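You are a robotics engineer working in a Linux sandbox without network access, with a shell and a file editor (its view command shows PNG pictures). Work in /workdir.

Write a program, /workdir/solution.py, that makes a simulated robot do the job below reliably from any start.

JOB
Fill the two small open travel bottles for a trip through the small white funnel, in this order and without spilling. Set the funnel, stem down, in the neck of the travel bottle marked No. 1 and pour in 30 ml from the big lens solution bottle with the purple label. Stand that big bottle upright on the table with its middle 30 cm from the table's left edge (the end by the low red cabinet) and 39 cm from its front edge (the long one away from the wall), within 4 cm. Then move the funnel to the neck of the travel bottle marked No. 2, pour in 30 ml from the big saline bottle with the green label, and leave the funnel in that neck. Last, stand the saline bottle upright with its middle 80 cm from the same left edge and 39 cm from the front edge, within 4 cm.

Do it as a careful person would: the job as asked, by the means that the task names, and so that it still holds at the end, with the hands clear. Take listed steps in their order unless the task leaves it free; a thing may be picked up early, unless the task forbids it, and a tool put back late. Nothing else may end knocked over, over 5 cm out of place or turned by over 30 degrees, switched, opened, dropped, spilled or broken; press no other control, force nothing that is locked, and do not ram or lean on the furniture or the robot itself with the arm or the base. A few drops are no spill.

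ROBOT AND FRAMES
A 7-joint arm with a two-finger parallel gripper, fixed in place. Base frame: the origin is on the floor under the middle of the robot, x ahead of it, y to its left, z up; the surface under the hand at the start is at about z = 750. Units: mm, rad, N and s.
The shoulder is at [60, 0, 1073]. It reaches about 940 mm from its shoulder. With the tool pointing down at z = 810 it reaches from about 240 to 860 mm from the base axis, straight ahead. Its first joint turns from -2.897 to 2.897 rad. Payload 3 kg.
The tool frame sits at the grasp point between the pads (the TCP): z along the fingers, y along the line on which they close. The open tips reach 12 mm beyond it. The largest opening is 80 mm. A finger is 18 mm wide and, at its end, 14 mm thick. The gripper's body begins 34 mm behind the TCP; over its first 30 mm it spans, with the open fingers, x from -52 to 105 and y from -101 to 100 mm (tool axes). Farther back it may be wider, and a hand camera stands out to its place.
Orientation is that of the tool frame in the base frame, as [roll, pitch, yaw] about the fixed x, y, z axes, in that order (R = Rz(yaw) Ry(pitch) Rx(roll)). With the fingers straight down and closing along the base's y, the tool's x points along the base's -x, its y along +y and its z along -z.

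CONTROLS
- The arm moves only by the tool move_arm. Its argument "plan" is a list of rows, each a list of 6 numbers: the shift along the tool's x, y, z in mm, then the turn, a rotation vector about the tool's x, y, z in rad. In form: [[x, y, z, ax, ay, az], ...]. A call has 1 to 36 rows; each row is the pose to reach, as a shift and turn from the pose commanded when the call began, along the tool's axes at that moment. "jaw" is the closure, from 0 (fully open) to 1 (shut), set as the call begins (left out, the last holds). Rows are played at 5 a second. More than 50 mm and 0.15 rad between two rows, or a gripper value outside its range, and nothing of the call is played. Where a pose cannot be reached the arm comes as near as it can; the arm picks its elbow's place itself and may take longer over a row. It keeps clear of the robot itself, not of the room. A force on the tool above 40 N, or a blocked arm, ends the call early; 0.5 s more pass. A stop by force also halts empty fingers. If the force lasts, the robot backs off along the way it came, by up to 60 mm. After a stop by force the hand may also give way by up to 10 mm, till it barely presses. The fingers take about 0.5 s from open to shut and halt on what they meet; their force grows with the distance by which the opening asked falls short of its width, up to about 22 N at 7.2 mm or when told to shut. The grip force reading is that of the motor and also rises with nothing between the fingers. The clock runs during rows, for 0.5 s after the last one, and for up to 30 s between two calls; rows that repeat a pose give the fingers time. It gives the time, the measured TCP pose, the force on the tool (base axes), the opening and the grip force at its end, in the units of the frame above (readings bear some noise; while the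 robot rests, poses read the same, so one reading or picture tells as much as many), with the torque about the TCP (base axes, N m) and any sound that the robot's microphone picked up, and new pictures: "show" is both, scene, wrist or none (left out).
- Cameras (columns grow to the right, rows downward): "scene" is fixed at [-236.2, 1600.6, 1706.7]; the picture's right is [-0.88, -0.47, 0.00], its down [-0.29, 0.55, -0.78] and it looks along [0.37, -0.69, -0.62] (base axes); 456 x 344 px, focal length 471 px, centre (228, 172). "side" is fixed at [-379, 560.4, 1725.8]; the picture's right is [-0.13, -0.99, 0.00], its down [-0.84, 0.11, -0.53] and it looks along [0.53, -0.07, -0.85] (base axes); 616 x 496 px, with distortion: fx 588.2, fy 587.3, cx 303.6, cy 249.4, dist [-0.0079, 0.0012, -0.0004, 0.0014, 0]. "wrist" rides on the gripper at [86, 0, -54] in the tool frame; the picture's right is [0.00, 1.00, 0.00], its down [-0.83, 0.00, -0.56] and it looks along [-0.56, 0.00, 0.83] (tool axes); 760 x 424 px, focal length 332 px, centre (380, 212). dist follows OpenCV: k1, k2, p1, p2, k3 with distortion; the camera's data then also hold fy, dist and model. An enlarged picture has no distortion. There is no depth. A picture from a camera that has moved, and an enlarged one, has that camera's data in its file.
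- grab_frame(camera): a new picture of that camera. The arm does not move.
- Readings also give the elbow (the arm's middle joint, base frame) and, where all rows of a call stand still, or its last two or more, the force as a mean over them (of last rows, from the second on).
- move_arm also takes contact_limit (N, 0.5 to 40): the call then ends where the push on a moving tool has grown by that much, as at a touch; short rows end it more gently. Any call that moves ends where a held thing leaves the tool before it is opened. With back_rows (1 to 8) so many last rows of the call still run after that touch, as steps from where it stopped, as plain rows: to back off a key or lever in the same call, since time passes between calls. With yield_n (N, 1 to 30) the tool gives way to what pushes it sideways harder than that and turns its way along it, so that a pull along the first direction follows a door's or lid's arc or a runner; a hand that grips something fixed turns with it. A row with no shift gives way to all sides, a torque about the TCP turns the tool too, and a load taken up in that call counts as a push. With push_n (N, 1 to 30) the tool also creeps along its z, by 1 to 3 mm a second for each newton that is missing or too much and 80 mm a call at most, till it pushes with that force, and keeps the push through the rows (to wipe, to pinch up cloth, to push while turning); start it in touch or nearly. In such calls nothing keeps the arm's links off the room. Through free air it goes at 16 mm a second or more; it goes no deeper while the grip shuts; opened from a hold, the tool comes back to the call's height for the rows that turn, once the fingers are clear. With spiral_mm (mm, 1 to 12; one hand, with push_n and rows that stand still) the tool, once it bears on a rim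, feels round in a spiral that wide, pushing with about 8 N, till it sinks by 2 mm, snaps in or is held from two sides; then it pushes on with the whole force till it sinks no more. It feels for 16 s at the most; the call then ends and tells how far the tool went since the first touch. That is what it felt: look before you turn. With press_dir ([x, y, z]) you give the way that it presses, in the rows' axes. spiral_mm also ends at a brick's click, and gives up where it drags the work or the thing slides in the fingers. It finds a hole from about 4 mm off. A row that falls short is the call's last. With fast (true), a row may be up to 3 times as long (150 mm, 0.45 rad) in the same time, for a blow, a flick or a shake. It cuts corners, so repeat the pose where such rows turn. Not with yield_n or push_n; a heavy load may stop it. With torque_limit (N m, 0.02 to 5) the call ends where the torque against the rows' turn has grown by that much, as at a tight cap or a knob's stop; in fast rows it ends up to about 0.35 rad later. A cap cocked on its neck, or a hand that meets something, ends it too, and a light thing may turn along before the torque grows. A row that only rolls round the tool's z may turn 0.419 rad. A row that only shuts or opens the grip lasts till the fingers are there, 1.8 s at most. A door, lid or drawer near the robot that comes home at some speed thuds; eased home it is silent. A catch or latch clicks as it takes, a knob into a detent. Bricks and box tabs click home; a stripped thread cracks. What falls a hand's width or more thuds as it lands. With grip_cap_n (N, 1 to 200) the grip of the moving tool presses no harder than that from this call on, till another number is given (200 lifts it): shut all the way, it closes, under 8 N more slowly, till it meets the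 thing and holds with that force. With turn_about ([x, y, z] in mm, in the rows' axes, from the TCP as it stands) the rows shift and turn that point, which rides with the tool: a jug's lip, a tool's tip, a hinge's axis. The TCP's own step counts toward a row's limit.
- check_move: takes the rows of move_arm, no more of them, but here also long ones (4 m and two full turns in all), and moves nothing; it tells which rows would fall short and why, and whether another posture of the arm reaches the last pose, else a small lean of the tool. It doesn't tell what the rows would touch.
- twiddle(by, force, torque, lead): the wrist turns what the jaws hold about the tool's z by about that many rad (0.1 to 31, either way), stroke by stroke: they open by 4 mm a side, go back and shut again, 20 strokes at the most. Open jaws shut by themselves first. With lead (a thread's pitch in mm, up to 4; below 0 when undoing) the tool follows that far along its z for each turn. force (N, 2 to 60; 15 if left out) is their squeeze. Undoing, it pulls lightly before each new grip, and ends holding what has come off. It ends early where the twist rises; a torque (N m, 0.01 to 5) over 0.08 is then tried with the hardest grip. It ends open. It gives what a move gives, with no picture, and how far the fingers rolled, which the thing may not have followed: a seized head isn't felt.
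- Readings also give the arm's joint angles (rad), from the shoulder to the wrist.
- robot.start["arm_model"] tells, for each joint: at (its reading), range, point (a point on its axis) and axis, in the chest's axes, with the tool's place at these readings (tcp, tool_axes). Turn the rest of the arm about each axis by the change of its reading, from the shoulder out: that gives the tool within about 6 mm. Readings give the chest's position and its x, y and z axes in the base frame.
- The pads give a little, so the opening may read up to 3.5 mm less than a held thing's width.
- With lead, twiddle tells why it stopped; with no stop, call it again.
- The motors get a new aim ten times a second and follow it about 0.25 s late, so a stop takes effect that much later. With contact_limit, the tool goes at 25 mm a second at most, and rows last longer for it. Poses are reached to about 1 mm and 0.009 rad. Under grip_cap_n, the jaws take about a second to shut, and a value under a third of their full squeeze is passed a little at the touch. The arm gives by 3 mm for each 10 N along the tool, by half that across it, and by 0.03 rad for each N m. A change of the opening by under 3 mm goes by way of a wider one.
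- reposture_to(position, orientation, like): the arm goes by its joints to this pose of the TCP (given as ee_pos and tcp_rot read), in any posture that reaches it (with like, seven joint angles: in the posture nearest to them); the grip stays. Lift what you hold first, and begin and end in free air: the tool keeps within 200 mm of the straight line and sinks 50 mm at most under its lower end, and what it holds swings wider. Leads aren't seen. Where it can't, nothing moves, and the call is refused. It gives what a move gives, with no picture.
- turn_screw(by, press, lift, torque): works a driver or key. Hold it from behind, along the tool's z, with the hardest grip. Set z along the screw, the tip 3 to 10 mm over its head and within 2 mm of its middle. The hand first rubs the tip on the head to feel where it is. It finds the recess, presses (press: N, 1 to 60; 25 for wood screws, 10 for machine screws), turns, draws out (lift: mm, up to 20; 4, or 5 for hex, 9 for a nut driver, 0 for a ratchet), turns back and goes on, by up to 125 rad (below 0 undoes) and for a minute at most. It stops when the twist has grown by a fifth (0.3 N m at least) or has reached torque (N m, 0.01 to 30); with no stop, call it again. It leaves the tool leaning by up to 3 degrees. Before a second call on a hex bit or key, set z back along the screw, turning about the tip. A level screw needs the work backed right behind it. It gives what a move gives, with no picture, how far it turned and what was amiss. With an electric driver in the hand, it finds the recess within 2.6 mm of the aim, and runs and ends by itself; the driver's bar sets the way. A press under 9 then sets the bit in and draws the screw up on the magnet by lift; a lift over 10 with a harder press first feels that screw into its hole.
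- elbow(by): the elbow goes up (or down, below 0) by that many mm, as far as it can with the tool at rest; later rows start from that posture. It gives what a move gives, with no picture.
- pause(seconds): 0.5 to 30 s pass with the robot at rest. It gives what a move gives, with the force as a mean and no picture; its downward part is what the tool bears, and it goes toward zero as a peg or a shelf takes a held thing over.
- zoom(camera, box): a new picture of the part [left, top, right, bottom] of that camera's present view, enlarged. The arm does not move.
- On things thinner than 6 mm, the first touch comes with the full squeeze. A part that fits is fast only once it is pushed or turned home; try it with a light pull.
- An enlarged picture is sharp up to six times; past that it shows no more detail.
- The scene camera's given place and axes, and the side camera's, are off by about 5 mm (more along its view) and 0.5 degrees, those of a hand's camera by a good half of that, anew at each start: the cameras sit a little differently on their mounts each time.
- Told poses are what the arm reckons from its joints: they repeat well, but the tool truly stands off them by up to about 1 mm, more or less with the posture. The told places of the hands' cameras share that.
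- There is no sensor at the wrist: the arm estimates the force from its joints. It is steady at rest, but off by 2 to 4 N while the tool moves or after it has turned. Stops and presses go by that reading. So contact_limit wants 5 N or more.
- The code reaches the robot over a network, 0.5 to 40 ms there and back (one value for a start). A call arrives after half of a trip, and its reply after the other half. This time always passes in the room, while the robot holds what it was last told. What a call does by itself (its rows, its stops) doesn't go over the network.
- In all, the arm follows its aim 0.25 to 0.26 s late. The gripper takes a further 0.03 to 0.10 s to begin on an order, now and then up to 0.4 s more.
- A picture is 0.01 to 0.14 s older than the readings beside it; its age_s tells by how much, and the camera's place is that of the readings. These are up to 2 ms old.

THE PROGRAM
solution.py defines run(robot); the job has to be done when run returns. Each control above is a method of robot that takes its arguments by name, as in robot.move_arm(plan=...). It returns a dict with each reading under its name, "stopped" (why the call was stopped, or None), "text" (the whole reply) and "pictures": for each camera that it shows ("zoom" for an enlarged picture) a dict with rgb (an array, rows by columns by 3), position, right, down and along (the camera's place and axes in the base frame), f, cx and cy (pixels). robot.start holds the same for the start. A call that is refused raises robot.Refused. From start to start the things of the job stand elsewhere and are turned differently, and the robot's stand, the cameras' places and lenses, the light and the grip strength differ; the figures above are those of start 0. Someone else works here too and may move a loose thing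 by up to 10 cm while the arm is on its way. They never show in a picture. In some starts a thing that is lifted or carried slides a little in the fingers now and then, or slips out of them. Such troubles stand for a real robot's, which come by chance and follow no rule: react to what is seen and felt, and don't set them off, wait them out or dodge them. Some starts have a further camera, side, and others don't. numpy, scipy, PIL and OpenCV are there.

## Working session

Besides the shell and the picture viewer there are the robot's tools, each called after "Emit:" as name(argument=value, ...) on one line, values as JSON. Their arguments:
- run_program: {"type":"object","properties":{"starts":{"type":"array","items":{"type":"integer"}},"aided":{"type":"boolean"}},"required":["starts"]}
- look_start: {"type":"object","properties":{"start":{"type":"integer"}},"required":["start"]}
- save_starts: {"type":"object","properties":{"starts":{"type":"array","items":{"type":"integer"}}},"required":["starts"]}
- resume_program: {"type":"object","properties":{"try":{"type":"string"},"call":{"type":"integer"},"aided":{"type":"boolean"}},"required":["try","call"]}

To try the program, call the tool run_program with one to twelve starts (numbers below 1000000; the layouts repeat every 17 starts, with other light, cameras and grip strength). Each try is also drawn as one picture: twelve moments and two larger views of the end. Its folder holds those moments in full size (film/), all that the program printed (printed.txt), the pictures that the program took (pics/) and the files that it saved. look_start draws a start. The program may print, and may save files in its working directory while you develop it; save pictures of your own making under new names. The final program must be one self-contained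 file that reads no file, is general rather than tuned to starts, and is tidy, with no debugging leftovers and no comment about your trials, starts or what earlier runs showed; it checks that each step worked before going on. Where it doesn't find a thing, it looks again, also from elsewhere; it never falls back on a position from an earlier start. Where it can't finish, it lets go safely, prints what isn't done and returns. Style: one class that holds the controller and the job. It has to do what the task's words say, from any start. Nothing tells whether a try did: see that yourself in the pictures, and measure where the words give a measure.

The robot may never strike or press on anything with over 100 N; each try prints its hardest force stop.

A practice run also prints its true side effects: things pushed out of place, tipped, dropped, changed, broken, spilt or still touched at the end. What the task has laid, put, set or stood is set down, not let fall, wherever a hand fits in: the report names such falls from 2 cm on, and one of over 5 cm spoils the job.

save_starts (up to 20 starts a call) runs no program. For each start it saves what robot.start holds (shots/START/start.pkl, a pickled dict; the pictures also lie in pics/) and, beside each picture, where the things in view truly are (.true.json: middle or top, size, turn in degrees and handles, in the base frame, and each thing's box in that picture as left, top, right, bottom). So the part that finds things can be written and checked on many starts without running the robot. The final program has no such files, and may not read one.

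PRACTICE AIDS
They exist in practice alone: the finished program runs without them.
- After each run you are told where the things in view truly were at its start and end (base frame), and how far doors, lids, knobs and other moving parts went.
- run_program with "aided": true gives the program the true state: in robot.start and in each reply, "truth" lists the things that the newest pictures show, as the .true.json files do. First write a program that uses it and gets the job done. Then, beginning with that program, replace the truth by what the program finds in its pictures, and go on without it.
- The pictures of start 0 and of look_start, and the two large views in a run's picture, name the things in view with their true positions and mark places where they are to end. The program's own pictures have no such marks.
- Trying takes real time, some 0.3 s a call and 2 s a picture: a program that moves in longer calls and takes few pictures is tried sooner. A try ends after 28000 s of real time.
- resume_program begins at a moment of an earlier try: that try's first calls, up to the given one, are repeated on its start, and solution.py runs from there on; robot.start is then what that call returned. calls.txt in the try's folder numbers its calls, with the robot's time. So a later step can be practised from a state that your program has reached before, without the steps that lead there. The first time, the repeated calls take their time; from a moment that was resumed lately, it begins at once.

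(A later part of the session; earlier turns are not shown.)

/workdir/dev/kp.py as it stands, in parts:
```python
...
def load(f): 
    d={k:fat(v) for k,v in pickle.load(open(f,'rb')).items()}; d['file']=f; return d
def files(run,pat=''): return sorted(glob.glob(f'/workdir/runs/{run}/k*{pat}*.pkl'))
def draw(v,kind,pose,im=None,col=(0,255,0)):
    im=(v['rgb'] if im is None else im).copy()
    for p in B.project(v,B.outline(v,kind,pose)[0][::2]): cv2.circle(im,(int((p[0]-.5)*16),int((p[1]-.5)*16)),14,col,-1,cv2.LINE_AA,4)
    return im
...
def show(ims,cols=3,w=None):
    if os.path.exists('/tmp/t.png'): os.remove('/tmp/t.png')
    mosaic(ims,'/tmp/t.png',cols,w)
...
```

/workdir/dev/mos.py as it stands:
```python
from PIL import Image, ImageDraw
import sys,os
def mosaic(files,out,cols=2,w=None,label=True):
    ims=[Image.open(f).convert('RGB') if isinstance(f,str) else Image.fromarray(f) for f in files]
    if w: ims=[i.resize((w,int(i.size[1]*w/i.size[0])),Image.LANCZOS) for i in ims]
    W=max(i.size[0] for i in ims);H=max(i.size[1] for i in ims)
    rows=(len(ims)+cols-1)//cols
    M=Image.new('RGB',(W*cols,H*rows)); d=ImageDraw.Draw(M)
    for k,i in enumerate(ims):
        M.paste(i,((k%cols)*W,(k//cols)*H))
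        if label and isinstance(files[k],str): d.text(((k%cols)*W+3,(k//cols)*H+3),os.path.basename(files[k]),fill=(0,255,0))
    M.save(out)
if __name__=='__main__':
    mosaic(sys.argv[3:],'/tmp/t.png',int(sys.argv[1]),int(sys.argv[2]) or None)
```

```bash
cd /workdir; sed -n 520,1054p dev/core.py
```

```text
    def search(self, views, kind, points, count, avoid=()):
        """Up to count places among a grid of points at which things of a kind stand."""
        score, found = self.presence(views, kind, points), []
        for place, radius in avoid:
            score[np.linalg.norm((points - place)[..., :2], axis=-1) < radius] = 0
        while len(found) < count and score.max() > 0.33:
            place = points.reshape(-1, 3)[score.argmax()]
            score[np.linalg.norm(points - place, axis=-1) < 1.8 * self.BULK[kind][0][0]] = 0
            found.append(self.fit(views, kind, self.pose(place), 5)[0][:3, 3])
        return found

    def outline(self, view, kind, pose):
        """Points of a thing's outline, 1 mm apart, and their outward normals in the picture."""
        angles = np.linspace(0, 2 * np.pi, 72, endpoint=False)
        ring = np.c_[np.cos(angles), np.sin(angles), 0 * angles]
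        hulls, points, normals = [], [], []
        for part in self.SHAPES[kind]:
            corners = self.apply(pose, np.concatenate([z * UP + r * ring for z, r in part]))
            corners = corners[np.isfinite(self.project(view, corners)[:, 0])]
            pixels = self.project(view, corners).astype(np.float32)
            hull = cv2.convexHull(pixels, returnPoints=False)[:, 0]
            hulls.append((corners[hull], pixels[hull], np.sign(part[0][1])))
        for corners, pixels, solid in hulls:
            sides, flat = np.roll(corners, -1, 0) - corners, np.roll(pixels, -1, 0) - pixels
            lengths = np.linalg.norm(flat, axis=1) * ((corners - view["position"]) @ view["along"]) / view["f"]
            run = np.r_[0, np.cumsum(lengths)]
            ticks = np.arange(0, run[-1])
            side = np.searchsorted(run, ticks, "right") - 1
            samples = corners[side] + sides[side] * ((ticks - run[side]) / lengths[side])[:, None]
            spots = self.project(view, samples)
            out = self.unit(np.c_[flat[side, 1], -flat[side, 0]])
            out *= solid * np.sign(((spots - pixels.mean(0)) * out).sum(1))[:, None]
            others = [other for _, other, _ in hulls if other is not pixels and solid > 0]
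            free = [all(cv2.pointPolygonTest(other, spot, False) < 0 for other in others) for spot in spots.tolist()]
            points.append(samples[free])
            normals.append(out[free])
        return np.concatenate(points), np.concatenate(normals)

    def edge_strength(self, view, points, normals, offsets, blur):
        """How sharply the picture's blue falls at each offset outward from each outline point."""
        scale = view["f"] / ((points - view["position"]) @ view["along"])
        pixels = self.project(view, points)[:, None] + offsets[:, None] * (normals * scale[:, None])[:, None]
        width = max(3, 7 / np.median(scale), 7 * blur)
        slope = gaussian_filter1d(self.lookup(view["blue"], pixels), width, axis=1, order=1)
        return np.tanh(np.maximum(-10 * width * slope, 0)), scale

    def fit(self, views, kind, pose, reach, shifts=(X, Y), tilts=(), pivot=0.0):
        """Shifts and tilts a thing onto its outline in the views; gives its pose and the fit's quality."""
        def strength(x):
            position = np.clip((x @ effect.T - offsets[0]) / 0.1, 0, len(offsets) - 1.001)
            index, rows = position.astype(int), np.arange(len(effect))
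            share = position - index
            return (edges[rows, index] * (1 - share) + edges[rows, index + 1] * share).mean(-1)

        for stage, extent in enumerate((reach, 2.0, 1.0)):
            offsets = np.arange(-1.5 * extent - 2, 1.5 * extent + 2, 0.1)
            centre, effect, edges = self.apply(pose, pivot * UP), [], []
            for view in views:
                points, normals = self.outline(view, kind, pose)
                values, scale = self.edge_strength(view, points, normals, offsets, extent / 10)
                seen = np.isfinite(values[:, len(offsets) // 2])
                motions = list(shifts) + [np.cross(tilt, points - centre) / 50 for tilt in tilts]
                moved = [self.project(view, points + 0.1 * m) - self.project(view, points) for m in motions]
                effect.append(((np.array(moved) * normals).sum(2) * 10 / scale).T[seen])
                edges.append(np.nan_to_num(values[seen]))
            effect, edges = np.concatenate(effect), np.concatenate(edges)
            if len(effect) < 30:
                return pose, 0.0
            x = np.zeros(effect.shape[1])
            if stage == 0:
                trials = np.zeros((31 * 31, len(x)))
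                trials[:, :2] = list(product(np.linspace(-extent, extent, 31), repeat=2))
                x = trials[strength(trials).argmax()]
            simplex = np.vstack([x, x + 0.2 * extent * np.eye(len(x))])
            x = minimize(lambda x: -strength(x), x, method="Nelder-Mead",
                         options=dict(initial_simplex=simplex, xatol=0.01, fatol=1e-5)).x
            axes = self.turn(x[len(shifts):] @ np.reshape(tilts, (-1, 3)), 1 / 50) @ pose[:3, :3]
            pose = self.pose(centre + x[:len(shifts)] @ np.array(shifts) - pivot * axes[:, 2], axes)
        return pose, strength(x)

    def purple_over_green(self, view, place):
        """Above 0 where a big bottle shows a purple label, below where a green one, else 0."""
        toward = view["position"] - place
        angles, heights = np.arctan2(toward[1], toward[0]) + np.linspace(-1.2, 1.2, 40), np.arange(20, 64, 2)
        red, green, blue = self.lookup(view["smooth"], self.project(view, self.wall(place, 33, angles, heights))).T
        purple, green = (red > 1.3 * green) & (blue > 0.95 * green), green > 1.1 * np.maximum(red, blue)
        return (purple.mean() - green.mean()) * (max(purple.mean(), green.mean()) > 0.05)

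    @staticmethod
    def wall(place, radius, angles, heights):
        """Points on an upright cylinder, a row for each height."""
        around = radius * np.c_[np.cos(angles), np.sin(angles), 0 * angles]
        return place + around + heights[:, None, None] * UP

    @staticmethod
    def sketch(line, width, box, blur):
        """A dark stroke within a box, at 8 pixels to the mm."""
        image = np.zeros((int((box[3] - box[1]) * 32), int((box[2] - box[0]) * 32)), np.uint8)
        cv2.polylines(image, [np.int32((np.array(line) - box[:2]) * 32)], False, 255, int(width * 32))
        image = cv2.resize(image.astype(np.float32), None, fx=0.25, fy=0.25, interpolation=cv2.INTER_AREA)
        return -cv2.GaussianBlur(image, (0, 0), blur)

    def one_over_two(self, view, place):
        """Above 0 where a travel bottle's sticker reads 1, below where it reads 2, else 0."""
        place = self.fit([view], "small", self.pose(place), 3)[0][:3, 3]
        toward = view["position"] - place
        angles = np.arctan2(toward[1], toward[0]) + np.arange(-26, 24, 0.125) / 16.9
        wall = self.wall(place, 16.9, angles, np.arange(44, 14, -0.125))
        flat = np.nan_to_num(self.lookup(view["smooth"], self.project(view, wall)))
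        flat = cv2.GaussianBlur(flat[..., 1] + flat[..., 2], (0, 0), 1)
        frame, found = self.sketch(self.FRAME, 1.25, (-8, -5.75, 1.75, 5.75), 2.2), []
        for shear in (-0.12, 0, 0.12):
            image = cv2.warpAffine(flat, np.array([[1, 0, 0], [shear, 1.0, -200 * shear]]), flat.shape[::-1],
                                   borderMode=cv2.BORDER_REPLICATE)
            _, score, _, (column, row) = cv2.minMaxLoc(cv2.matchTemplate(image, frame, cv2.TM_CCOEFF_NORMED))
            found.append((score, image[row + 22:row + 74, column + 14:column + 56]))
        score, window = max(found, key=lambda entry: entry[0])
        one, two = (max(cv2.matchTemplate(window, self.sketch(digit, 0.6, (-5.5, -2, -1.75, 2.75), blur),
                                          cv2.TM_CCOEFF_NORMED).max() for blur in (1.8, 3))
                    for digit in self.DIGITS)
        return one - two + 0.08 if score > 0.72 and max(one, two) > 0.78 else 0.0

    def tell_apart(self, places, judge, views, what):
        """Orders two places by what judge reads on the things, walking round them till it is plain."""
        evidence = sum(judge(view, places[0]) - judge(view, places[1]) for view in views)
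        for count, degrees in enumerate((90, 170, 10, 240, 310, 130, 50, 205, 340, 275, 190, 110)):
            if abs(evidence) > 0.4:
                break
            if self.aim(places[count % 2] + 40 * UP, self.heading(degrees), np.radians(50), 300):
                for sign, place in zip((1, -1), places):
                    view = np.linalg.norm(place - self.tool[:3, 3]) < 420 and self.close_up(place + 40 * UP, 48)
                    evidence += sign * judge(view, place) if view else 0
        if abs(evidence) < 0.15:
            raise RuntimeError(f"the {what} could not be read")
        return places[::1 if evidence > 0 else -1]

    def survey(self):
        """Finds the table and all things on it, and tells them apart."""
        start = [self.develop(picture) for picture in self.robot.start["pictures"].values()]
        self.find_table(start)
        views = self.overview()
        self.fit_edges(views)
        views = self.calibrate(views)
        if not self.fit_edges(views):
            raise RuntimeError("the table's edges were not found")
        grid = self.on_table(np.arange(80, 1200, 4), np.arange(30, 560, 4)[:, None])
        big = self.search(views, "big", grid, 2)
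        funnel = self.search(views, "funnel", grid + self.IN_CUP * UP, 1)
        small = self.search(views, "small", grid, 2, [(p, 48) for p in big] + [(p, 35) for p in funnel])
        if len(big + small + funnel) < 5:
            raise RuntimeError("not all things were found")
        cup = [funnel[0] - self.IN_CUP * UP]
        self.places = dict(zip(self.KINDS, big + small + funnel + cup))
        big = self.tell_apart(big, self.purple_over_green, views, "big bottles' labels")
        small = self.tell_apart(small, self.one_over_two, [], "travel bottles' numbers")
        self.places = dict(zip(self.KINDS, big + small + funnel + cup))

    # ---------------------------------------------------------------- the funnel

    def from_above(self, point, count=24):
        """Poses of the tool pointing down at a point, turned in all ways."""
        return self.pose(point, self.facing(np.arange(count) * 2 * np.pi / count, np.pi / 2))

    def rim(self):
        return self.places["funnel"] + self.FUNNEL_HEIGHT * UP

    def see_funnel(self, reach=8):
        """Measures the funnel's rim from where the hand is; tells whether it is where it was."""
        view = self.close_up(self.rim() - 10 * UP, 50)
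        if view is None:
            return False
        pose, quality = self.fit([view], "funnel", self.pose(self.places["funnel"]), reach,
                                 (X, Y, UP), (X, Y), self.FUNNEL_HEIGHT)
        if quality > 0.55:
            self.places["funnel"] = self.apply(pose, self.FUNNEL_HEIGHT * UP) - self.FUNNEL_HEIGHT * UP
        return quality > 0.55

    def see_held_funnel(self, reach=4):
        """Measures the funnel in the fingers; gives its pose."""
        pose = self.tool @ self.in_hand
        view = self.close_up(self.apply(pose, 22 * UP), 45)
        pose, quality = self.fit([view], "funnel", pose, reach, (X, Y, UP), (X, Y), 50)
        self.in_hand = np.linalg.inv(self.tool) @ pose
        return pose

    def take_funnel(self):
        grasps, stands = self.from_above(self.rim() - 2 * UP), self.under_funnel()
        hovers = self.shifted(grasps, 50 * UP)
        q, index = self.postures(hovers)
        _, cost = self.rehearse(q, [hovers[index], grasps[index]], ignore=stands)
        cost += 0.1 * np.abs(q - self.q).sum(1) + 0.3 * np.abs(q[:, 4])
        choice = self.best(cost, 1, "take the funnel")[0]
        self.travel(hovers[index[choice]], q[choice])
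        if not self.see_funnel():
            raise RuntimeError("the funnel is not where it was")
        grasp = self.pose(self.rim() - 2 * UP, grasps[index[choice], :3, :3])
        self.move(self.shifted(grasp, 20 * UP), grasp, speed=60)
        self.grip(0, force=6)
        if not 44 < self.reply["finger_gap"] < 54:
            raise RuntimeError("the fingers missed the funnel")
        self.held = "funnel"
        self.in_hand = np.linalg.inv(self.tool) @ self.pose(self.places.pop("funnel"))
        for stand in stands:
            if self.KINDS[stand] == "small":
                self.free_stem(stand)
        self.move(self.shifted(grasp, 55 * UP), speed=50)
        self.see_held_funnel()

    def free_stem(self, bottle):
        """Draws the stem a little way out of a neck, and rocks it loose if the bottle comes along."""
        seat, place = self.tool, self.places[bottle]
        for _ in range(5):
            self.move(self.shifted(seat, 9 * UP), speed=10)
            view = self.close_up(place + 40 * UP, 45)
            pose, _ = self.fit([view], "small", self.pose(place + 4 * UP), 7, (UP, seat[:3, 1]))
            if pose[2, 3] - place[2] < 4:
                return
            low = self.shifted(seat, 3 * UP)
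            self.play([low] * 2 + [self.shifted(low, self.turn(UP, a)[:, 0] * 2) for a in np.arange(28) * 1.2] + [low])
        raise RuntimeError(f"the funnel sticks in {bottle}")

    def under_funnel(self):
        """The funnel and what it stands in."""
        return [name for name, place in self.places.items()
                if np.linalg.norm((place - self.places["funnel"])[:2]) < 15]

    def carry_funnel(self, bottle):
        load = self.load_balls(self.held, self.in_hand)
        seats = self.from_above(self.places[bottle] + (self.IN_NECK + self.FUNNEL_HEIGHT) * UP)
        hovers = self.shifted(seats, 48 * UP)
        ways = []
        for height in (170, 240):
            up = self.pose(np.r_[self.tool[:2, 3], self.table[2, 3] + height], self.tool[:3, :3])
            over = self.shifted(hovers, (up[2, 3] - hovers[0, 2, 3]) * UP)
            q, cost = self.rehearse(np.tile(self.q, (len(seats), 1)), [up, over, hovers], load, [bottle])
            cost += self.rehearse(q, [hovers, seats], None, [bottle])[1]
            cost += 0.1 * np.abs(q - self.q).sum(1) + height / 100
            ways += zip(cost, [up] * len(cost), over, hovers)
        way = ways[self.best(np.array([way[0] for way in ways]), 1, "carry the funnel")[0]]
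        self.move(*way[1:], speed=110)

    def see_mouth(self, bottle):
        """Measures a travel bottle's mouth from over it and from both sides."""
        hover = self.tool
        view = self.close_up(self.places[bottle] + 55 * UP, 55)
        pose, quality = self.fit([view], "small", self.pose(self.places[bottle]), 6)
        self.places[bottle] = pose[:3, 3]
        mouth, views = self.shifted(pose, self.SMALL_HEIGHT * UP), []
        for side in (-1, 1):
            self.move(self.shifted(hover, 35 * side * hover[:3, 1]), speed=100)
            views.append(self.close_up(mouth[:3, 3], 22))
        mouth, quality = self.fit(views, "mouth", mouth, 2, (X, Y, UP))
< truncated lines 253-264 >
...iss[2]) < 1.5:
                break
            self.nudge(miss * (1, 1, 0) + max(0, miss[2] + 8) * UP, min(miss[2], -8) * UP)
        self.nudge((miss[2] - 4.6) * UP)
        return self.see_held_funnel(2)[2, 3] < mouth[2] - 1.3

    def put_funnel(self, bottle):
        self.carry_funnel(bottle)
        for attempt in range(8):
            mouth = self.see_mouth(bottle)
            if self.enter_mouth(mouth + 0.7 * (attempt > 1) * self.turn(UP, 2.1 * attempt)[:, 0]):
                break
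            self.nudge(28 * UP)
        else:
            raise RuntimeError(f"the funnel's stem does not go into {bottle}")
        self.nudge(-7 * UP, -7 * UP)
        self.grip(70)
        self.held, self.places["funnel"] = None, self.places[bottle] + self.IN_NECK * UP
        self.move(self.shifted(self.tool, 45 * UP), speed=60, jaw=0)
        if not self.see_funnel():
            raise RuntimeError("the funnel is not in the neck")

    # ---------------------------------------------------------------- the big bottles

    def holding(self, origin, axes):
        """The tool's pose that puts the big bottle in the hand at an origin with these axes."""
        return self.pose(origin, axes) @ np.linalg.inv(self.in_hand)

    def standing(self, place, heading, height=0.0, back=0.0):
        axes = self.turn(UP, heading)
        return self.holding(place + height * UP - back * axes[..., 0], axes)

    def gauging(self, way):
        """The pose in which the camera sees the levels in both bottles."""
        axes = self.turn(UP, way[..., 0])
        origin = self.rim() - 210 * axes[..., 0] + 190 * way[..., 2:] * axes[..., 1]
        origin[..., 2] = self.table[2, 3] + self.CARRY + 6
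        return self.holding(origin, axes @ self.turn(Y, 0.17))

    def pouring(self, way, tilt, short=9.0, above=15.0):
        """The pose with the bottle tilted, its lip short of the funnel's middle and above its rim."""
        heading, swing = way[..., 0], way[..., 1]
        toward = self.turn(UP, heading + swing)[..., 0]
        axes = self.turn(np.cross(UP, toward), tilt) @ self.turn(UP, heading)
        lip = self.LIP * self.turn(UP, swing)[..., 0] + self.BIG_HEIGHT * UP
        lip = np.einsum("...ij,...j->...i", axes, lip)
        return self.holding(self.rim() - short * toward + above * UP - lip, axes)

    def ready(self, way, tilt):
        """The poses on the way to pouring: upright beside the funnel, and tilted short of the flow."""
        tilted = self.pouring(way, tilt, 13, 25)
        origin = tilted[..., :3, 3].copy()
        origin[..., 2] = self.table[2, 3]
        return self.standing(origin, way[..., 0], self.CARRY), tilted

    def lifted(self, tool):
        """The poses above these at which the bottle clears the small things."""
        bottom = (tool @ self.in_hand)[..., 2:3, 3]
        return self.shifted(tool, (self.table[2, 3] + self.CARRY - bottom) * UP)

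    def plan_pours(self, q, starts, bottle, small, count):
        """Ways to pour (heading, swing of the spout, side to gauge from) that follow on each start."""
        options = np.array(list(product(np.radians(np.arange(0, 360, 15)),
                                        np.radians((-78, -60, -45, 45, 60, 78)), (-1, 1))))
        ahead = starts[:, :2, 2] @ np.array([np.cos(options[:, 0]), np.sin(options[:, 0])])
        source, option = np.nonzero(ahead > -0.45)
        ways, load = options[option], self.load_balls(bottle, self.in_hand)
        gauge, (upright, tilted) = self.gauging(ways), self.ready(ways, np.radians(66))
        q, cost = self.rehearse(q[source], [starts[source], gauge, upright], load, [bottle])
        keep = cost < 100
        source, ways, q, cost, upright, tilted = (a[keep] for a in (source, ways, q, cost, upright, tilted))
        self.best(cost, 1, f"pour from the {bottle}")
        keys = [upright, tilted, self.pouring(ways, np.radians(75)), self.pouring(ways, np.radians(86))]
        cost += 2 * self.rehearse(q, keys, load, [bottle, small, "funnel"])[1]
        cost += np.abs(np.abs(ways[:, 1]) - np.radians(60))
        order = self.best(cost, count, f"pour from the {bottle}")
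        return source[order], ways[order], q[order], upright[order], cost[order]

    def plan_stands(self, q, starts, bottle, goal):
        """Ways to stand the bottle at its goal, or a little beside it, that follow on each start."""
        offsets = np.r_[[0 * X], 16 * self.turn(UP, np.arange(4) * np.pi / 2)[..., 0]]
        source, heading, offset = np.array(list(np.ndindex(len(q), 30, len(offsets)))).T
        heading = heading * np.pi / 15
        keep = (starts[source, :2, 2] * np.c_[np.cos(heading), np.sin(heading)]).sum(1) > -0.45
        source, heading, places = source[keep], heading[keep], goal + offsets[offset[keep]]
        down = self.standing(places, heading)
        keys = [starts[source], self.lifted(down), down, self.standing(places, heading, 0, 45),
                self.standing(places, heading, 90, 90)]
        q, cost = self.rehearse(q[source], keys[:3], self.load_balls(bottle, self.in_hand), [bottle])
        cost += self.rehearse(q, keys[2:], None, [bottle])[1] + 0.04 * np.linalg.norm(places - goal, axis=1)
        return source, places, heading, cost

    def plan_grasp(self, bottle, small, goal):
        """The heading and posture for the grasp from which pouring and standing go best."""
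        headings, place = np.radians(np.arange(0, 360, 10)), self.places[bottle]
        q, index = self.postures(self.standing(place, headings, 80, 100))
        headings = headings[index]
        keys = [self.standing(place, headings, *offset) for offset in ((80, 100), (0, 48), (0, 0), (self.CARRY, 0))]
        lifted, cost = self.rehearse(q, keys, None, [bottle])
        cost += 100 * (self.clearance(q) < 10)
        order = self.best(cost, len(cost), f"grasp the {bottle}")
        order = np.concatenate([order[side * q[order, 4] > 0][:12:2] for side in (-1, 1)])
        source, _, ends, poses, pour_cost = self.plan_pours(lifted[order], keys[-1][order], bottle, small, 200)
        source, first = np.unique(order[source], return_index=True)
        then, _, _, stand_cost = self.plan_stands(ends[first], poses[first], bottle, goal)
        total = (cost[source] + pour_cost[first])[then] + stand_cost
        choice = source[then[self.best(total, 1, f"stand the {bottle} at its place")[0]]]
        return headings[choice], q[choice]

    def see_big(self, bottle, reach):
        view = self.snap()
        pose, quality = self.fit([view], "big", self.pose(self.places[bottle]), reach)
        if quality > 0.4:
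            self.places[bottle] = pose[:3, 3]
        return quality > 0.4

    def take_bottle(self, bottle, small, goal):
        self.in_hand = self.pose((-self.GRIP_HEIGHT, 0, self.GRIP_DEPTH), self.facing(0, 0))
        heading, posture = self.plan_grasp(bottle, small, goal)
        self.travel(self.standing(self.places[bottle], heading, 80, 100), posture)
        for back in (48, 0):
            if not self.see_big(bottle, 6):
                raise RuntimeError(f"the {bottle} is not where it was")
            self.move(self.standing(self.places[bottle], heading, 0, back), speed=70)
        self.grip(0)
        if not 60 < self.reply["finger_gap"] < 70:
            raise RuntimeError(f"the fingers missed the {bottle}")
        self.held = bottle
        self.in_hand = np.linalg.inv(self.tool) @ self.pose(self.places.pop(bottle), self.turn(UP, heading))
        self.in_hand[1, 3] = 0
        self.move(self.lifted(self.tool), speed=70)

    def stand_bottle(self, goal):
        bottle = self.held
        _, places, headings, cost = self.plan_stands(self.q[None], self.tool[None], bottle, goal)
        choice = self.best(cost, 1, f"stand the {bottle} at its place")[0]
        place, heading = places[choice], headings[choice]
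        self.move(self.standing(place, heading, self.CARRY), self.standing(place, heading, 8), speed=110, spin=0.4)
        self.move(self.standing(place, heading, -2), speed=10, contact_limit=6)
        self.grip(80)
        self.held, self.places[bottle] = None, place
        self.move(self.shifted(self.tool, 3 * UP - 45 * self.tool[:3, 2]), speed=50)
        self.move(self.standing(place, heading, 90, 90), speed=100)
        if not self.see_big(bottle, 8):
            raise RuntimeError(f"the {bottle} does not stand at its place")

    # ---------------------------------------------------------------- dosing

    def bore(self):
        """Heights along a big bottle, half a mm apart, and its inner radius at each."""
        heights = np.arange(0.25, self.BIG_HEIGHT, 0.5)
        profile = np.array(self.SHAPES["big"][0] + [(134, self.LIP + self.WALL)])
        return heights, np.interp(heights, *profile.T) - self.WALL

    def volume(self, level):
        heights, radii = self.bore()
        return np.interp(level, heights + 0.25, np.cumsum(np.pi * radii ** 2) / 2000)

    def capacity(self, tilt):
        """What a big bottle holds at a tilt without running over."""
        heights, radii = self.bore()
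        x = np.clip((self.LIP + (heights - self.BIG_HEIGHT) / np.tan(tilt)[..., None]) / radii, -1, 1)
        return (radii ** 2 * (np.arccos(x) - x * np.sqrt(1 - x ** 2))).sum(-1) / 2000

    def tilt_for(self, volume):
        return brentq(lambda tilt: self.capacity(tilt) - volume, 0.3, 1.9)

    def outflow(self, volume, record, offset):
        """What runs over the lip during a record of times and tilts, by the law of a weir."""
        left, (times, tilts) = volume, np.array(record).T
        for capacity in self.capacity(np.interp(np.arange(times[0], times[-1], 0.05), times, tilts) + offset):
            left -= 0.05 * min(30, self.WEIR * max(0, left - capacity) ** 2)
        return volume - left

    def level(self, view, pose, bore, levels, sector):
        """The height along a bottle's axis of the liquid's grey surface, and how plain its edge is."""
        angles, axis = np.linspace(-sector, sector, 90)[:, None], pose[:3, 2]
        aside = self.unit(np.cross(axis, pose[:3, 3] - view["position"]))
        ring = np.cos(angles) * np.cross(aside, axis) + np.sin(angles) * aside
        ring -= ring[:, 2:] / axis[2] * axis
        grey = cv2.GaussianBlur(view["smooth"][..., 1] / view["smooth"][..., 0], (0, 0), 0.8)
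        middles = pose[:3, 3] + levels[:, None, None] * axis
        inner, outer = (self.lookup(grey, self.project(view, middles + r * ring)) for r in (bore - 0.5, bore + 0.5))
        score = np.nan_to_num(np.tanh((inner - outer) / 0.12)).mean(1)
        weights = np.maximum(0, score - score.max() + 0.1) * (np.abs(levels - levels[score.argmax()]) < 1.5)
        return weights @ levels / weights.sum(), score.max()

    def see_held_bottle(self, reach=5):
        """Measures the big bottle in the fingers; gives its pose and the picture."""
        view, (x, y, z) = self.snap(), self.tool[:3, :3].T
        pose, quality = self.fit([view], "big", self.tool @ self.in_hand, reach, (x, z, y), (y, z), 110)
        self.in_hand = np.linalg.inv(self.tool) @ pose
        return pose, view

    def gauge(self, way):
        """Goes to the gauging pose; gives the volume in the held bottle."""
        self.move(self.gauging(way), speed=110, spin=0.4)
        self.check(self.robot.pause(seconds=1.5))
        pose, view = self.see_held_bottle()
        level, quality = self.level(view, pose, self.BIG_BORE, np.arange(55, 115, 0.05), 1.0)
        return self.volume(level)

    def filling(self, small, expected):
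        """What a travel bottle holds by its own level, sought near the volume expected; None if unclear."""
        area = np.pi * self.SMALL_BORE ** 2 / 1000
        view = self.close_up(self.places[small] + 50 * UP, 62)
        pose, _ = self.fit([view], "small", self.pose(self.places[small]), 2)
        levels = 1 + expected / area + np.arange(-6, 6, 0.1)
        level, quality = self.level(view, pose, self.SMALL_BORE, levels, np.pi)
        return (level - 1) * area if quality > 0.35 else None

    def tip(self, way, tilt, rows, wait=0):
        """Waits, then tilts the bottle about its lip; gives the times and tilts that it went through."""
        def lean():
            return np.arccos((self.tool @ self.in_hand)[2, 2])

        before, shares = lean(), np.r_[np.zeros(wait), np.arange(1, rows + 1) / rows]
        self.play(self.between(self.tool, self.pouring(way, tilt), shares))
        now = self.reply["time_s"]
        return [(now - 0.25 - 0.2 * rows, before), (now - 0.25, lean()), (now, lean())]

    def pour(self, way, volume, amount, offset):
        """Tilts the bottle till about that amount should have run out; gives the times and tilts."""
        brink = self.tilt_for(volume) - offset
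        upright, tilted = self.ready(way, brink - 0.14)
        self.move(upright, speed=110)
        self.move(tilted, speed=60, spin=0.3)
        self.see_held_bottle()
        record = self.tip(way, brink - 0.03, 8)
        excess = min(18, np.sqrt(amount / self.WEIR / 3.5))
        record += self.tip(way, self.tilt_for(volume - excess - amount / 2) - offset, 5)
        now, tilt = record[-1]
        poured = [self.outflow(volume, record + [(now + 0.4 + 0.2 * wait, tilt), (now + 1 + 0.2 * wait, tilt - 0.08)],
                               offset) for wait in range(0, 33, 2)]
        record += self.tip(way, tilt - 0.08, 3, round(np.interp(amount, poured, range(0, 33, 2))))
        self.move(tilted, speed=12, spin=0.1)
        self.move(upright, speed=60, spin=0.35)
        return record

    def dose(self, small):
        """Pours in portions, measuring after each, till the dose is in."""
        way = self.plan_pours(self.q[None], self.tool[None], self.held, small, 1)[1][0]
        full = volume = self.gauge(way)
        offset = -0.012
        for portion in range(8):
            missing = self.DOSE - (full - volume)
            if missing < 1.2:
                return
            record = self.pour(way, volume, missing * (0.45 if portion == 0 else 0.85 if missing > 8 else 1), offset)
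            poured = volume - self.gauge(way)
            self.filling(small, full - volume + poured)
            if poured > 0.7:
                offset = brentq(lambda trial: self.outflow(volume, record, trial) - poured, -0.3, 0.3)
            else:
                offset = min(offset - 0.008, self.tilt_for(volume - 3) - max(tilt for _, tilt in record))
            volume -= poured
        raise RuntimeError(f"the dose did not get into {small}")

    # ---------------------------------------------------------------- the job

    def work(self):
        self.survey()
        for big, small, goal in self.ORDERS:
            self.take_funnel()
            self.put_funnel(small)
            self.take_bottle(big, small, self.on_table(*goal))
            self.dose(small)
            self.stand_bottle(self.on_table(*goal))


def run(robot):
    BottleFiller(robot).work()
```

```bash
cd /workdir; cat dev/dbg.py; cat dev/kp.py; cat dev/mk.sh dev/res.sh dev/ed.py
```

```text
import time, pickle, traceback
np.set_printoptions(precision=1, suppress=True, linewidth=200)
STATE=('table','mount','places','held','in_hand')
class Spy:
    def __init__(s, robot):
        s._r=robot; s.start=robot.start; s.Refused=robot.Refused; s.truth={}; s.n=0; s.t=0; s.log=open('log.txt','w'); s.last=[]; s.eat(robot.start,'start')
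    def say(s,*a):
        print(f'[{s.n} {s.t:.0f}s]',*a,file=s.log); s.log.flush()
    def eat(s,r,name):
        s.t=r.get('time_s',s.t)
        if r.get('stopped'): s.say('STOP',name,r['stopped'],r.get('force'),r.get('finger_gap'))
        if 'pictures' in r and r['pictures'] and r.get('truth'):
            s.last=r['truth']
            for t in r['truth']:
                if 'centre' not in t or 'cap' in t['name'] or 'lid' in t['name']: continue
                k=t['name']+(str(t.get('yaw')) if 0 else '')
                L=s.truth.setdefault(k,[]); c=np.array(t['centre'])
                if not any(np.linalg.norm(c-o)<3 for o in L):
                    L.append(c)
                    if s.n>0: s.say('  truth',k,c,'yaw',t.get('yaw'),'tilt',t.get('tilt'))
    def near(s,name,p):
        L=[t for t in s.last if 'centre' in t and t['name'].startswith(name)]
        return min(L,key=lambda t:np.linalg.norm((t['centre']-p)[:2])) if L else None
    def __getattr__(s,name):
        f=getattr(s._r,name)
        def g(**k):
            try: r=f(**k)
            except s.Refused as e: s.say('REFUSED',name,e,str(k)[:300]); raise
            s.n+=1; s.eat(r,name); return r
        return g
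class Dbg(BottleFiller):
    NAMES={'big':('lens sol','saline'),'small':'travel','funnel':'small funnel','mouth':'travel'}; HALF={'mouth':-39.5,'big':78.5,'small':40,'funnel':28}
    count=0
    def keep(s,tag,**d):
        s.count+=1
        d.update(truth=s.robot.last,tool=s.tool,table=s.table,places=dict(s.places),in_hand=s.in_hand,held=s.held,n=s.robot.n)
        def slim(v):
            if isinstance(v,dict) and 'rgb' in v: return {k:(cv2.imencode('.png',x)[1] if k=='rgb' else x) for k,x in v.items() if k not in('smooth','blue','wood')}
            return [slim(x) for x in v] if isinstance(v,list) else v
        pickle.dump({k:slim(v) for k,v in d.items()},open(f'k{s.count:03d}_{tag}.pkl','wb'))
    def fit(s,views,kind,pose,reach,*a,**k):
        out,q=super().fit(views,kind,pose,reach,*a,**k)
        c=s.apply(out,s.HALF[kind]*UP); t=s.robot.near(s.NAMES[kind],c)
        s.robot.say('fit',kind,len(views),'q %.2f'%q,'moved',out[:3,3]-pose[:3,3],'tilt %.1f'%np.degrees(np.arccos(min(1,out[2,2]))),'| err',None if t is None else c-t['centre'],t and t.get('tilt'))
        if len(views)==1: s.keep('fit_'+kind,view=views[0],before=pose,after=out,q=q)
        return out,q
    def calibrate(s,views):
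        v=super().calibrate(views); s.robot.say('mount',s.mount[:3],np.degrees(s.mount[3:])*10,'z %.1f'%s.table[2,3]); s.keep('over',views=v); return v
    def fit_edges(s,views):
        ok=super().fit_edges(views); tb=[t for t in s.robot.start.get('truth',[]) if t['name']=='table']
        if tb:
            T=s.pose(tb[0]['top'],s.turn(UP,np.radians(tb[0]['yaw'])))@s.pose((-470,-450,0))
            s.robot.say('edges',ok,[s.apply(np.linalg.inv(T),s.on_table(u,390))-(u,390,0) for u in(300,800)])
        return ok
    def purple_over_green(s,v,p):
        r=super().purple_over_green(v,p); r and s.robot.say('purple %.3f'%r,p); return r
    def one_over_two(s,v,p):
        r=super().one_over_two(v,p); s.robot.say('digit %.2f'%r,p); return r
    def reposture(s,q,splits=3):
        q0=s.q; super().reposture(q,splits)
        if np.abs(s.q-q).max()>.1: s.robot.say('reposture',splits,'dq %.2f'%np.abs(s.q-q).max(),q0,q,s.q)
    def best(s,cost,count,what):
        s.robot.say('best',what,len(cost),'feasible',(cost<100).sum(),'min %.2f'%cost.min()); return super().best(cost,count,what)
    def note(s,reply):
        super().note(reply)
        if s.table is not None:
            with open('state.txt','a') as f: print(s.robot.n,repr({k:(v.tolist() if isinstance(v,np.ndarray) else {a:np.asarray(c).tolist() for a,c in v.items()} if isinstance(v,dict) else v) for k,v in vars(s).items() if k in STATE}),file=f)
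    def restore(s,d):
        for k,v in d.items(): setattr(s,k,np.array(v) if isinstance(v,list) else {a:np.array(c) for a,c in v.items()} if isinstance(v,dict) else v)
        return s
    def level(s,*a):
        r=super().level(*a); s.robot.say('level %.2f q %.2f'%r,'-> %.1f'%(s.volume(r[0]) if a[2]>20 else (r[0]-1)*.835)); s.keep('level',view=a[0],pose=a[1],bore=a[2],r=r); return r
    def pour(s,way,volume,amount,offset):
        s.robot.say('pour',np.degrees(way[:2]),way[2],'vol %.1f amount %.1f offset %.2f'%(volume,amount,np.degrees(offset)))
        r=super().pour(way,volume,amount,offset); s.keep('pour',record=r,volume=volume,way=way); s.robot.say('  rec',' '.join('%.1f:%.1f'%(t-r[0][0],np.degrees(a)) for t,a in r[3:8]),'model %.1f'%s.outflow(volume,r,offset)); return r
    def enter_mouth(s,m):
        r=super().enter_mouth(m); s.robot.say('ENTER',r,(s.tool@s.in_hand)[:3,3]-m); return r
    def grip(s,gap,force=200):
        super().grip(gap,force); s.robot.say('grip',gap,s.reply['finger_gap'],s.reply['grasp_force'],'at',s.tool[:3,3],s.reply['force'])
def run(robot):
    spy=Spy(robot); t=time.process_time()
    try: Dbg(spy).work()
    except Exception: spy.say(traceback.format_exc()); print(traceback.format_exc().splitlines()[-1])
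    spy.say('end cpu %.0f'%(time.process_time()-t))
import pickle,glob,cv2,numpy as np,sys,os
from core import *
from mos import mosaic
np.set_printoptions(precision=2,suppress=True,linewidth=200)
class R:
    def grab_frame(s,camera): return s.start
_r=R(); _r.start=pickle.load(open('/workdir/shots/0/start.pkl','rb')); B=BottleFiller(_r)
def fat(v):
    if isinstance(v,dict) and 'rgb' in v: return B.develop(dict(v,rgb=cv2.imdecode(v['rgb'],1)))
    return [fat(x) for x in v] if isinstance(v,list) else v
def load(f): 
    d={k:fat(v) for k,v in pickle.load(open(f,'rb')).items()}; d['file']=f; return d
def files(run,pat=''): return sorted(glob.glob(f'/workdir/runs/{run}/k*{pat}*.pkl'))
def draw(v,kind,pose,im=None,col=(0,255,0)):
    im=(v['rgb'] if im is None else im).copy()
    for p in B.project(v,B.outline(v,kind,pose)[0][::2]): cv2.circle(im,(int((p[0]-.5)*16),int((p[1]-.5)*16)),14,col,-1,cv2.LINE_AA,4)
    return im
def dots(v,P,im=None,col=(0,255,0)):
    im=(v['rgb'] if im is None else im).copy()
    for p in B.project(v,P).reshape(-1,2):
        if np.isfinite(p).all(): cv2.circle(im,(int((p[0]-.5)*16),int((p[1]-.5)*16)),14,col,-1,cv2.LINE_AA,4)
    return im
def show(ims,cols=3,w=None):
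    if os.path.exists('/tmp/t.png'): os.remove('/tmp/t.png')
    mosaic(ims,'/tmp/t.png',cols,w)
def unroll(view,pose,radius,low,high,dl=.1,amax=70,da=1,key='smooth'):
    levels, angles = np.arange(high,low,-dl), np.radians(np.arange(-amax,amax+.01,da)); axis = pose[:3, 2]
    aside = B.unit(np.cross(axis, pose[:3, 3] - view["position"]))
    ring = radius * (np.cos(angles)[:, None] * np.cross(aside, axis) + np.sin(angles)[:, None] * aside)
    points = pose[:3, 3] + ring + (levels[:, None, None] - ring[:, 2:] / axis[2]) * axis
    return np.nan_to_num(B.lookup(view[key], B.project(view, points)))
#!/bin/bash
cd /workdir
if [ -n "$1" ]; then cat dev/core.py dev/dbg.py ${2:+dev/$2} > solution.py; else cp dev/core.py solution.py; fi
python -c "import ast;ast.parse(open('solution.py').read())"
#!/bin/bash
# res.sh RUN CALL script : builds solution.py with the state of that call as S
cd /workdir; cat dev/core.py dev/dbg.py > solution.py
echo "S=$(awk -v n=$2 '$1<=n{l=$0} END{sub(/^[0-9]+ /,"",l); print l}' runs/$1/state.txt | sed 's/np.float64//g')" >> solution.py; cat dev/$3 >> solution.py
import re
def sub(name,new,f='/workdir/dev/core.py'):
    """replace method `name` (with its decorator) by new text"""
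    s=open(f).read()
    m=re.search(r'(    @staticmethod\n)?    def '+name+r'\(.*?(?=\n    @staticmethod|\n    def |\n    # ---|\n\ndef run)',s,re.S)
    assert m,name
    open(f,'w').write(s[:m.start()]+new.strip('\n')+('\n' if new.strip() else '')+s[m.end()+(0 if new.strip() else 1):])
def rep(a,b,f='/workdir/dev/core.py'):
    s=open(f).read(); assert s.count(a)==1,(s.count(a),a); open(f,'w').write(s.replace(a,b))
```

```bash
cd /workdir; sed -n 768,786p dev/core.py; cut -c1-190 runs/015_start1/log.txt | tail -40
```

```text
        for side in (-1, 1):
            self.move(self.shifted(hover, 35 * side * hover[:3, 1]), speed=100)
            views.append(self.close_up(mouth[:3, 3], 22))
        mouth, quality = self.fit(views, "mouth", mouth, 2, (X, Y, UP))
        self.move(hover, speed=100)
        return mouth[:3, 3]

    def enter_mouth(self, mouth):
        """Lines the stem up just over the mouth and tries it; tells whether it went in."""
        funnel = self.see_held_funnel()
        lean = np.cross(funnel[:3, 2], UP)
        axes = self.turn(self.unit(lean), np.arcsin(np.linalg.norm(lean))) @ funnel[:3, :3]
        self.move(self.pose(mouth + 12 * UP, axes) @ np.linalg.inv(self.in_hand), speed=60)
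        for _ in range(4):
            miss = mouth + 2 * UP - self.see_held_funnel(2)[:3, 3]
            if np.linalg.norm(miss[:2]) < 0.5 and abs(miss[2]) < 1.5:
                break
            self.nudge(miss * (1, 1, 0) + max(0, miss[2] + 8) * UP, min(miss[2], -8) * UP)
        self.nudge((miss[2] - 4.6) * UP)
[28 52s] fit small 1 q 0.48 moved [ 0.1 -0.9  0. ] tilt 0.0 | err [-0.4  0.6 -0.5] 0
[28 52s] digit -0.20 [417.5 498.5 749.5]
[28 52s] best take the funnel 167 feasible 164 min 0.33
[30 55s] fit funnel 1 q 0.83 moved [1.6 0.7 1. ] tilt 0.4 | err [0.5 1.  0.5] 0
[33 62s] grip 0 50.0 5.0 at [184.8 468.2 808.4] [-4.3, 1.4, 3.0]
[35 65s]   truth small funnel [183. 466. 838.] yaw -45.0 tilt 0
[35 65s] fit funnel 1 q 0.75 moved [ 0.   0.4 -0.9] tilt 0.3 | err [ 0.3  1.1 -1. ] 0
[35 65s] best carry the funnel 48 feasible 31 min 1.86
[39 71s]   truth small funnel [281. 613. 884.] yaw -45.0 tilt 0
[39 71s] fit small 1 q 0.47 moved [ 0.2 -0.5  0. ] tilt 0.0 | err [ 0.2  1.1 -0.5] 0
[41 73s]   truth small funnel [256. 638. 884.] yaw -45.0 tilt 0
[43 75s]   truth small funnel [305. 588. 884.] yaw -45.0 tilt 0
[43 75s] fit mouth 2 q 0.75 moved [-0.2 -0.3 -0.2] tilt 0.0 | err [ 0.   0.9 -0.7] 0
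[45 77s] fit funnel 1 q 0.82 moved [ 0.3 -0.3  0.1] tilt 0.8 | err [ 0.9  0.5 -0.5] 0
[47 78s]   truth small funnel [280. 612. 869.] yaw -45.0 tilt 1
[47 78s] fit funnel 1 q 0.81 moved [-0.4 -0.2 -0.1] tilt 0.2 | err [ 0.7  0.3 -0.6] 1
[49 81s]   truth small funnel [281. 613. 860.] yaw -45.0 tilt 1
[49 81s] fit funnel 1 q 0.79 moved [ 1.1  0.9 -0. ] tilt 1.0 | err [ 1.2  0.8 -0.4] 1
[51 83s] fit funnel 1 q 0.77 moved [-1.  -1.  -0.2] tilt 0.6 | err [-0.2  0.5 -0.9] 1
[53 85s] fit funnel 1 q 0.78 moved [1.1 1.6 0.3] tilt 0.8 | err [ 0.9  1.2 -0.6] 1
[56 89s]   truth small funnel [275. 606. 856.] yaw -45.0 tilt 17
[56 89s]   truth travel bottle [276. 607. 791.] yaw -78.0 tilt 11
[56 89s] fit funnel 1 q 0.52 moved [-5.8 -5.8 -2.2] tilt 5.8 | err [ 2.4  3.4 -4.4] 17
[56 89s] ENTER True [-5.7 -5.4 -5.1]
[58 94s] grip 70 70.0 0.1 at [281.3 612.6 866.2] [-5.2, 2.1, 2.3]
[60 96s]   truth small funnel [316. 681. 778.] yaw -79.0 tilt 180
[60 96s]   truth travel bottle [270. 555. 767.] yaw 140.0 tilt 90
[60 96s] fit funnel 1 q 0.11 moved [-6.3  1.9  1.3] tilt 6.6 | err [-40.  -63.   57.7] 180
[60 96s] Traceback (most recent call last):
  File "solution.py", line 1138, in run
    try: Dbg(spy).work()
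         ~~~~~~~~~~~~~^^
  File "solution.py", line 1047, in work
    self.put_funnel(small)
    ~~~~~~~~~~~~~~~^^^^^^^
  File "solution.py", line 803, in put_funnel
    raise RuntimeError("the funnel is not in the neck")
RuntimeError: the funnel is not in the neck

[60 96s] end cpu 3
```

```bash
cd /workdir; for s in 2 5 11 13; do echo == $s; grep -E "level|pour|rec|ENTER|truth|STOP|REFUSED|end" runs/015_start$s/log.txt | grep -v best | cut -c1-130 | grep -v "truth" ; done
```

```text
== 2
[48 70s] ENTER True [-0.1 -0.4 -2.4]
[65 100s] level 85.68 q 0.84 -> 286.8
[65 100s] pour [  0. -60.] 1.0 vol 286.8 amount 13.5 offset -0.69
[73 129s]   rec 2.1:77.0 3.1:81.0 3.3:81.0 8.0:81.0 8.6:76.5 model 13.2
[76 135s] level 81.29 q 0.86 -> 272.1
[77 135s] level 18.69 q 0.21 -> 14.8
[77 135s] pour [  0. -60.] 1.0 vol 272.1 amount 13.0 offset -0.54
[85 164s]   rec 2.1:78.1 3.1:81.9 3.3:81.9 8.0:81.9 8.6:77.3 model 12.8
[88 170s] level 78.59 q 0.84 -> 263.0
[89 170s] level 29.00 q 0.49 -> 23.4
[89 170s] pour [  0. -60.] 1.0 vol 263.0 amount 6.2 offset -0.93
[97 196s]   rec 2.1:78.9 3.1:82.6 3.3:82.6 5.2:82.6 5.8:78.2 model 5.8
[100 202s] level 76.28 q 0.79 -> 255.2
[101 202s] level 37.63 q 0.53 -> 30.6
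[133 251s] ENTER True [-0.   0.1 -2.9]
[150 286s] level 104.01 q 0.72 -> 348.4
[150 286s] pour [105.  60.] -1.0 vol 348.4 amount 13.5 offset -0.69
[158 316s]   rec 2.1:71.6 3.1:75.9 3.4:75.9 9.7:75.9 10.3:71.6 model 13.5
[161 322s] level 99.56 q 0.72 -> 333.5
[162 322s] level 18.71 q 0.18 -> 14.8
[162 322s] pour [105.  60.] -1.0 vol 333.5 amount 12.8 offset -0.51
[170 352s]   rec 2.1:73.3 3.1:76.8 3.4:76.8 10.0:76.8 10.6:72.4 model 12.1
[173 358s] level 96.76 q 0.82 -> 324.0
[174 358s] level 29.45 q 0.47 -> 23.8
[174 358s] pour [105.  60.] -1.0 vol 324.0 amount 5.6 offset -0.82
[182 386s]   rec 2.1:74.2 3.1:77.3 3.4:77.3 7.9:77.3 8.5:73.0 model 5.6
[185 392s] level 93.73 q 0.84 -> 313.9
[186 392s] level 40.91 q 0.54 -> 33.3
[193 407s] end cpu 11
== 5
[56 86s] ENTER True [ 0.4 -0.2 -2.8]
[73 119s] level 86.04 q 0.83 -> 288.0
[73 119s] pour [255.  60.] -1.0 vol 288.0 amount 13.5 offset -0.69
[81 149s]   rec 2.2:77.1 3.2:80.8 3.4:80.8 8.7:80.8 9.3:76.5 model 13.4
[84 155s] level 81.90 q 0.85 -> 274.1
[85 155s] level 18.41 q 0.21 -> 14.5
[85 155s] pour [255.  60.] -1.0 vol 274.1 amount 13.7 offset -0.64
[93 184s]   rec 2.2:78.0 3.2:81.9 3.5:81.9 8.0:81.9 8.6:77.2 model 13.6
[96 190s] level 77.98 q 0.85 -> 261.0
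[97 190s] level 34.13 q 0.51 -> 27.7
[97 190s] pour [255.  60.] -1.0 vol 261.0 amount 2.9 offset -0.68
[105 217s]   rec 2.1:79.0 3.1:81.9 3.3:81.9 5.7:81.9 6.3:77.4 model 2.8
[108 223s] level 77.11 q 0.85 -> 258.0
[109 223s] level 37.08 q 0.48 -> 30.1
[112 234s] STOP move_arm stopped in row 9: the force on the tool changed by as much as was asked; the commanded pose now lies on t
[141 273s] ENTER True [ 0.1 -0.  -2.3]
[158 306s] level 103.85 q 0.64 -> 347.9
[158 306s] pour [60. 60.] -1.0 vol 347.9 amount 13.5 offset -0.69
[166 336s]   rec 2.1:71.6 3.1:75.9 3.4:75.9 9.7:75.9 10.3:71.3 model 13.4
[169 342s] level 98.95 q 0.77 -> 331.4
[170 342s] level 21.36 q 0.19 -> 17.0
[170 342s] pour [60. 60.] -1.0 vol 331.4 amount 11.5 offset -0.34
[178 373s]   rec 2.1:73.2 3.1:76.8 3.4:76.8 9.9:76.8 10.5:72.1 model 11.5
[181 378s] level 94.94 q 0.79 -> 317.9
[182 378s] level 36.70 q 0.48 -> 29.8
[185 386s] STOP move_arm stopped in row 8: the force on the tool changed by as much as was asked; the commanded pose now lies on t
[189 393s] end cpu 9
== 11
[51 82s] ENTER True [-0.3 -0.5 -2.7]
[68 115s] level 86.32 q 0.85 -> 289.0
[68 115s] pour [ 30. -60.] 1.0 vol 289.0 amount 13.5 offset -0.69
[76 144s]   rec 2.1:76.8 3.1:80.8 3.3:80.8 8.8:80.8 9.4:76.2 model 13.4
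[79 150s] level 81.77 q 0.87 -> 273.7
[80 150s] level 25.08 q 0.21 -> 20.1
[80 150s] pour [ 30. -60.] 1.0 vol 273.7 amount 12.5 offset -0.50
[88 181s]   rec 2.1:78.3 3.1:81.3 3.3:81.3 10.0:81.3 10.6:76.8 model 10.6
[91 187s] level 80.85 q 0.87 -> 270.6
[92 187s] level 25.27 q 0.39 -> 20.3
[92 187s] pour [ 30. -60.] 1.0 vol 270.6 amount 9.9 offset -1.37
[100 216s]   rec 2.1:79.2 3.1:82.5 3.3:82.5 8.4:82.5 9.0:77.8 model 9.7
[103 222s] level 78.14 q 0.88 -> 261.5
[104 222s] level 34.40 q 0.53 -> 27.9
[104 222s] pour [ 30. -60.] 1.0 vol 261.5 amount 2.5 offset -1.44
[112 249s]   rec 2.1:79.9 3.1:82.5 3.3:82.5 5.8:82.5 6.4:77.9 model 2.4
[115 255s] level 77.72 q 0.87 -> 260.1
[116 255s] level 36.89 q 0.32 -> 30.0
[119 264s] STOP move_arm stopped in row 9: the force on the tool changed by as much as was asked; the commanded pose now lies on t
[148 302s] ENTER True [-0.9  0.4 -2.8]
[165 337s] level 103.88 q 0.63 -> 348.0
[165 337s] pour [120.  60.] -1.0 vol 348.0 amount 13.5 offset -0.69
[173 367s]   rec 2.1:71.3 3.1:75.5 3.4:75.5 10.0:75.5 10.6:71.2 model 10.5
[176 373s] level 100.13 q 0.68 -> 335.4
[177 373s] level 16.93 q 0.14 -> 13.3
[177 373s] pour [120.  60.] -1.0 vol 335.4 amount 14.8 offset -0.44
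[185 403s]   rec 2.1:72.9 3.1:76.4 3.4:76.4 10.1:76.4 10.7:72.4 model 10.8
[188 409s] level 99.30 q 0.72 -> 332.6
[189 409s] level 20.45 q 0.17 -> 16.2
[189 409s] pour [120.  60.] -1.0 vol 332.6 amount 12.4 offset -1.55
[197 440s]   rec 2.1:74.4 3.1:77.8 3.4:77.8 10.0:77.8 10.6:73.2 model 10.7
[200 445s] level 94.08 q 0.76 -> 315.1
[201 445s] level 41.10 q 0.48 -> 33.5
[204 453s] STOP move_arm stopped in row 8: the force on the tool changed by as much as was asked; the commanded pose now lies on t
[208 459s] end cpu 12
== 13
[42 63s] ENTER True [ 0.2 -0.1 -2.6]
[58 92s] level 86.33 q 0.90 -> 289.0
[58 92s] pour [315. -60.] 1.0 vol 289.0 amount 13.5 offset -0.69
[66 122s]   rec 2.1:77.3 3.1:80.3 3.3:80.3 10.1:80.3 10.7:76.0 model 10.1
[69 128s] level 84.87 q 0.90 -> 284.1
[70 128s] level 1.37 q 0.24 -> 0.3
[70 128s] pour [315. -60.] 1.0 vol 284.1 amount 21.3 offset -1.27
[78 159s]   rec 2.1:78.0 3.1:82.0 3.3:82.0 10.0:82.0 10.6:77.2 model 17.6
[81 165s] level 78.40 q 0.91 -> 262.4
[82 165s] level 33.40 q 0.53 -> 27.1
[82 165s] pour [315. -60.] 1.0 vol 262.4 amount 3.3 offset -0.91
[90 195s]   rec 2.1:79.4 3.1:81.8 3.3:81.8 9.2:81.8 9.8:77.5 model 3.3
[93 201s] level 78.57 q 0.90 -> 263.0
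[94 201s] level 33.44 q 0.50 -> 27.1
[94 201s] pour [315. -60.] 1.0 vol 263.0 amount 3.9 offset -1.51
[102 228s]   rec 2.1:80.0 3.1:82.7 3.3:82.7 6.0:82.7 6.6:78.1 model 3.7
[105 234s] level 76.41 q 0.89 -> 255.7
[106 234s] level 41.48 q 0.53 -> 33.8
[109 242s] STOP move_arm stopped in row 10: the force on the tool changed by as much as was asked; the commanded pose now lies on 
[143 288s] ENTER True [ 0.4  0.3 -3.8]
[160 322s] level 104.10 q 0.72 -> 348.7
[160 322s] pour [60. 60.] -1.0 vol 348.7 amount 13.5 offset -0.69
[168 353s]   rec 2.1:71.5 3.1:75.8 3.4:75.8 10.0:75.8 10.6:71.2 model 13.0
[171 359s] level 100.93 q 0.74 -> 338.1
[172 359s] level 14.78 q 0.31 -> 11.5
[172 359s] pour [60. 60.] -1.0 vol 338.1 amount 16.4 offset -0.97
[180 389s]   rec 2.1:72.8 3.1:77.2 3.4:77.2 10.2:77.2 10.8:72.5 model 15.5
[183 395s] level 94.89 q 0.84 -> 317.8
[184 395s] level 37.27 q 0.44 -> 30.3
[187 403s] STOP move_arm stopped in row 9: the force on the tool changed by as much as was asked; the commanded pose now lies on t
[191 410s] end cpu 9
```

```bash
cd /workdir/dev; cat > /tmp/a.py <<'E'
from kp import *
F=files('015_start1','fit_funnel'); print(F)
ims=[]
for f in F[2:8]:
    d=load(f); im=draw(d['view'],'funnel',d['after']); h,w=im.shape[:2]; ims.append(im)
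    print(f[-20:],im.shape,d['q'],(np.linalg.inv(d['tool'])@d['after'])[:3,2:].T.ravel())
show(ims,3,1500)
E
PYTHONPATH=. python /tmp/a.py
```

```text
Traceback (most recent call last):
  File "/tmp/a.py", line 1, in <module>
    from kp import *
  File "/workdir/dev/kp.py", line 1, in <module>
    import pickle,glob,cv2,numpy as np,sys,os
ModuleNotFoundError: No module named 'cv2'
```

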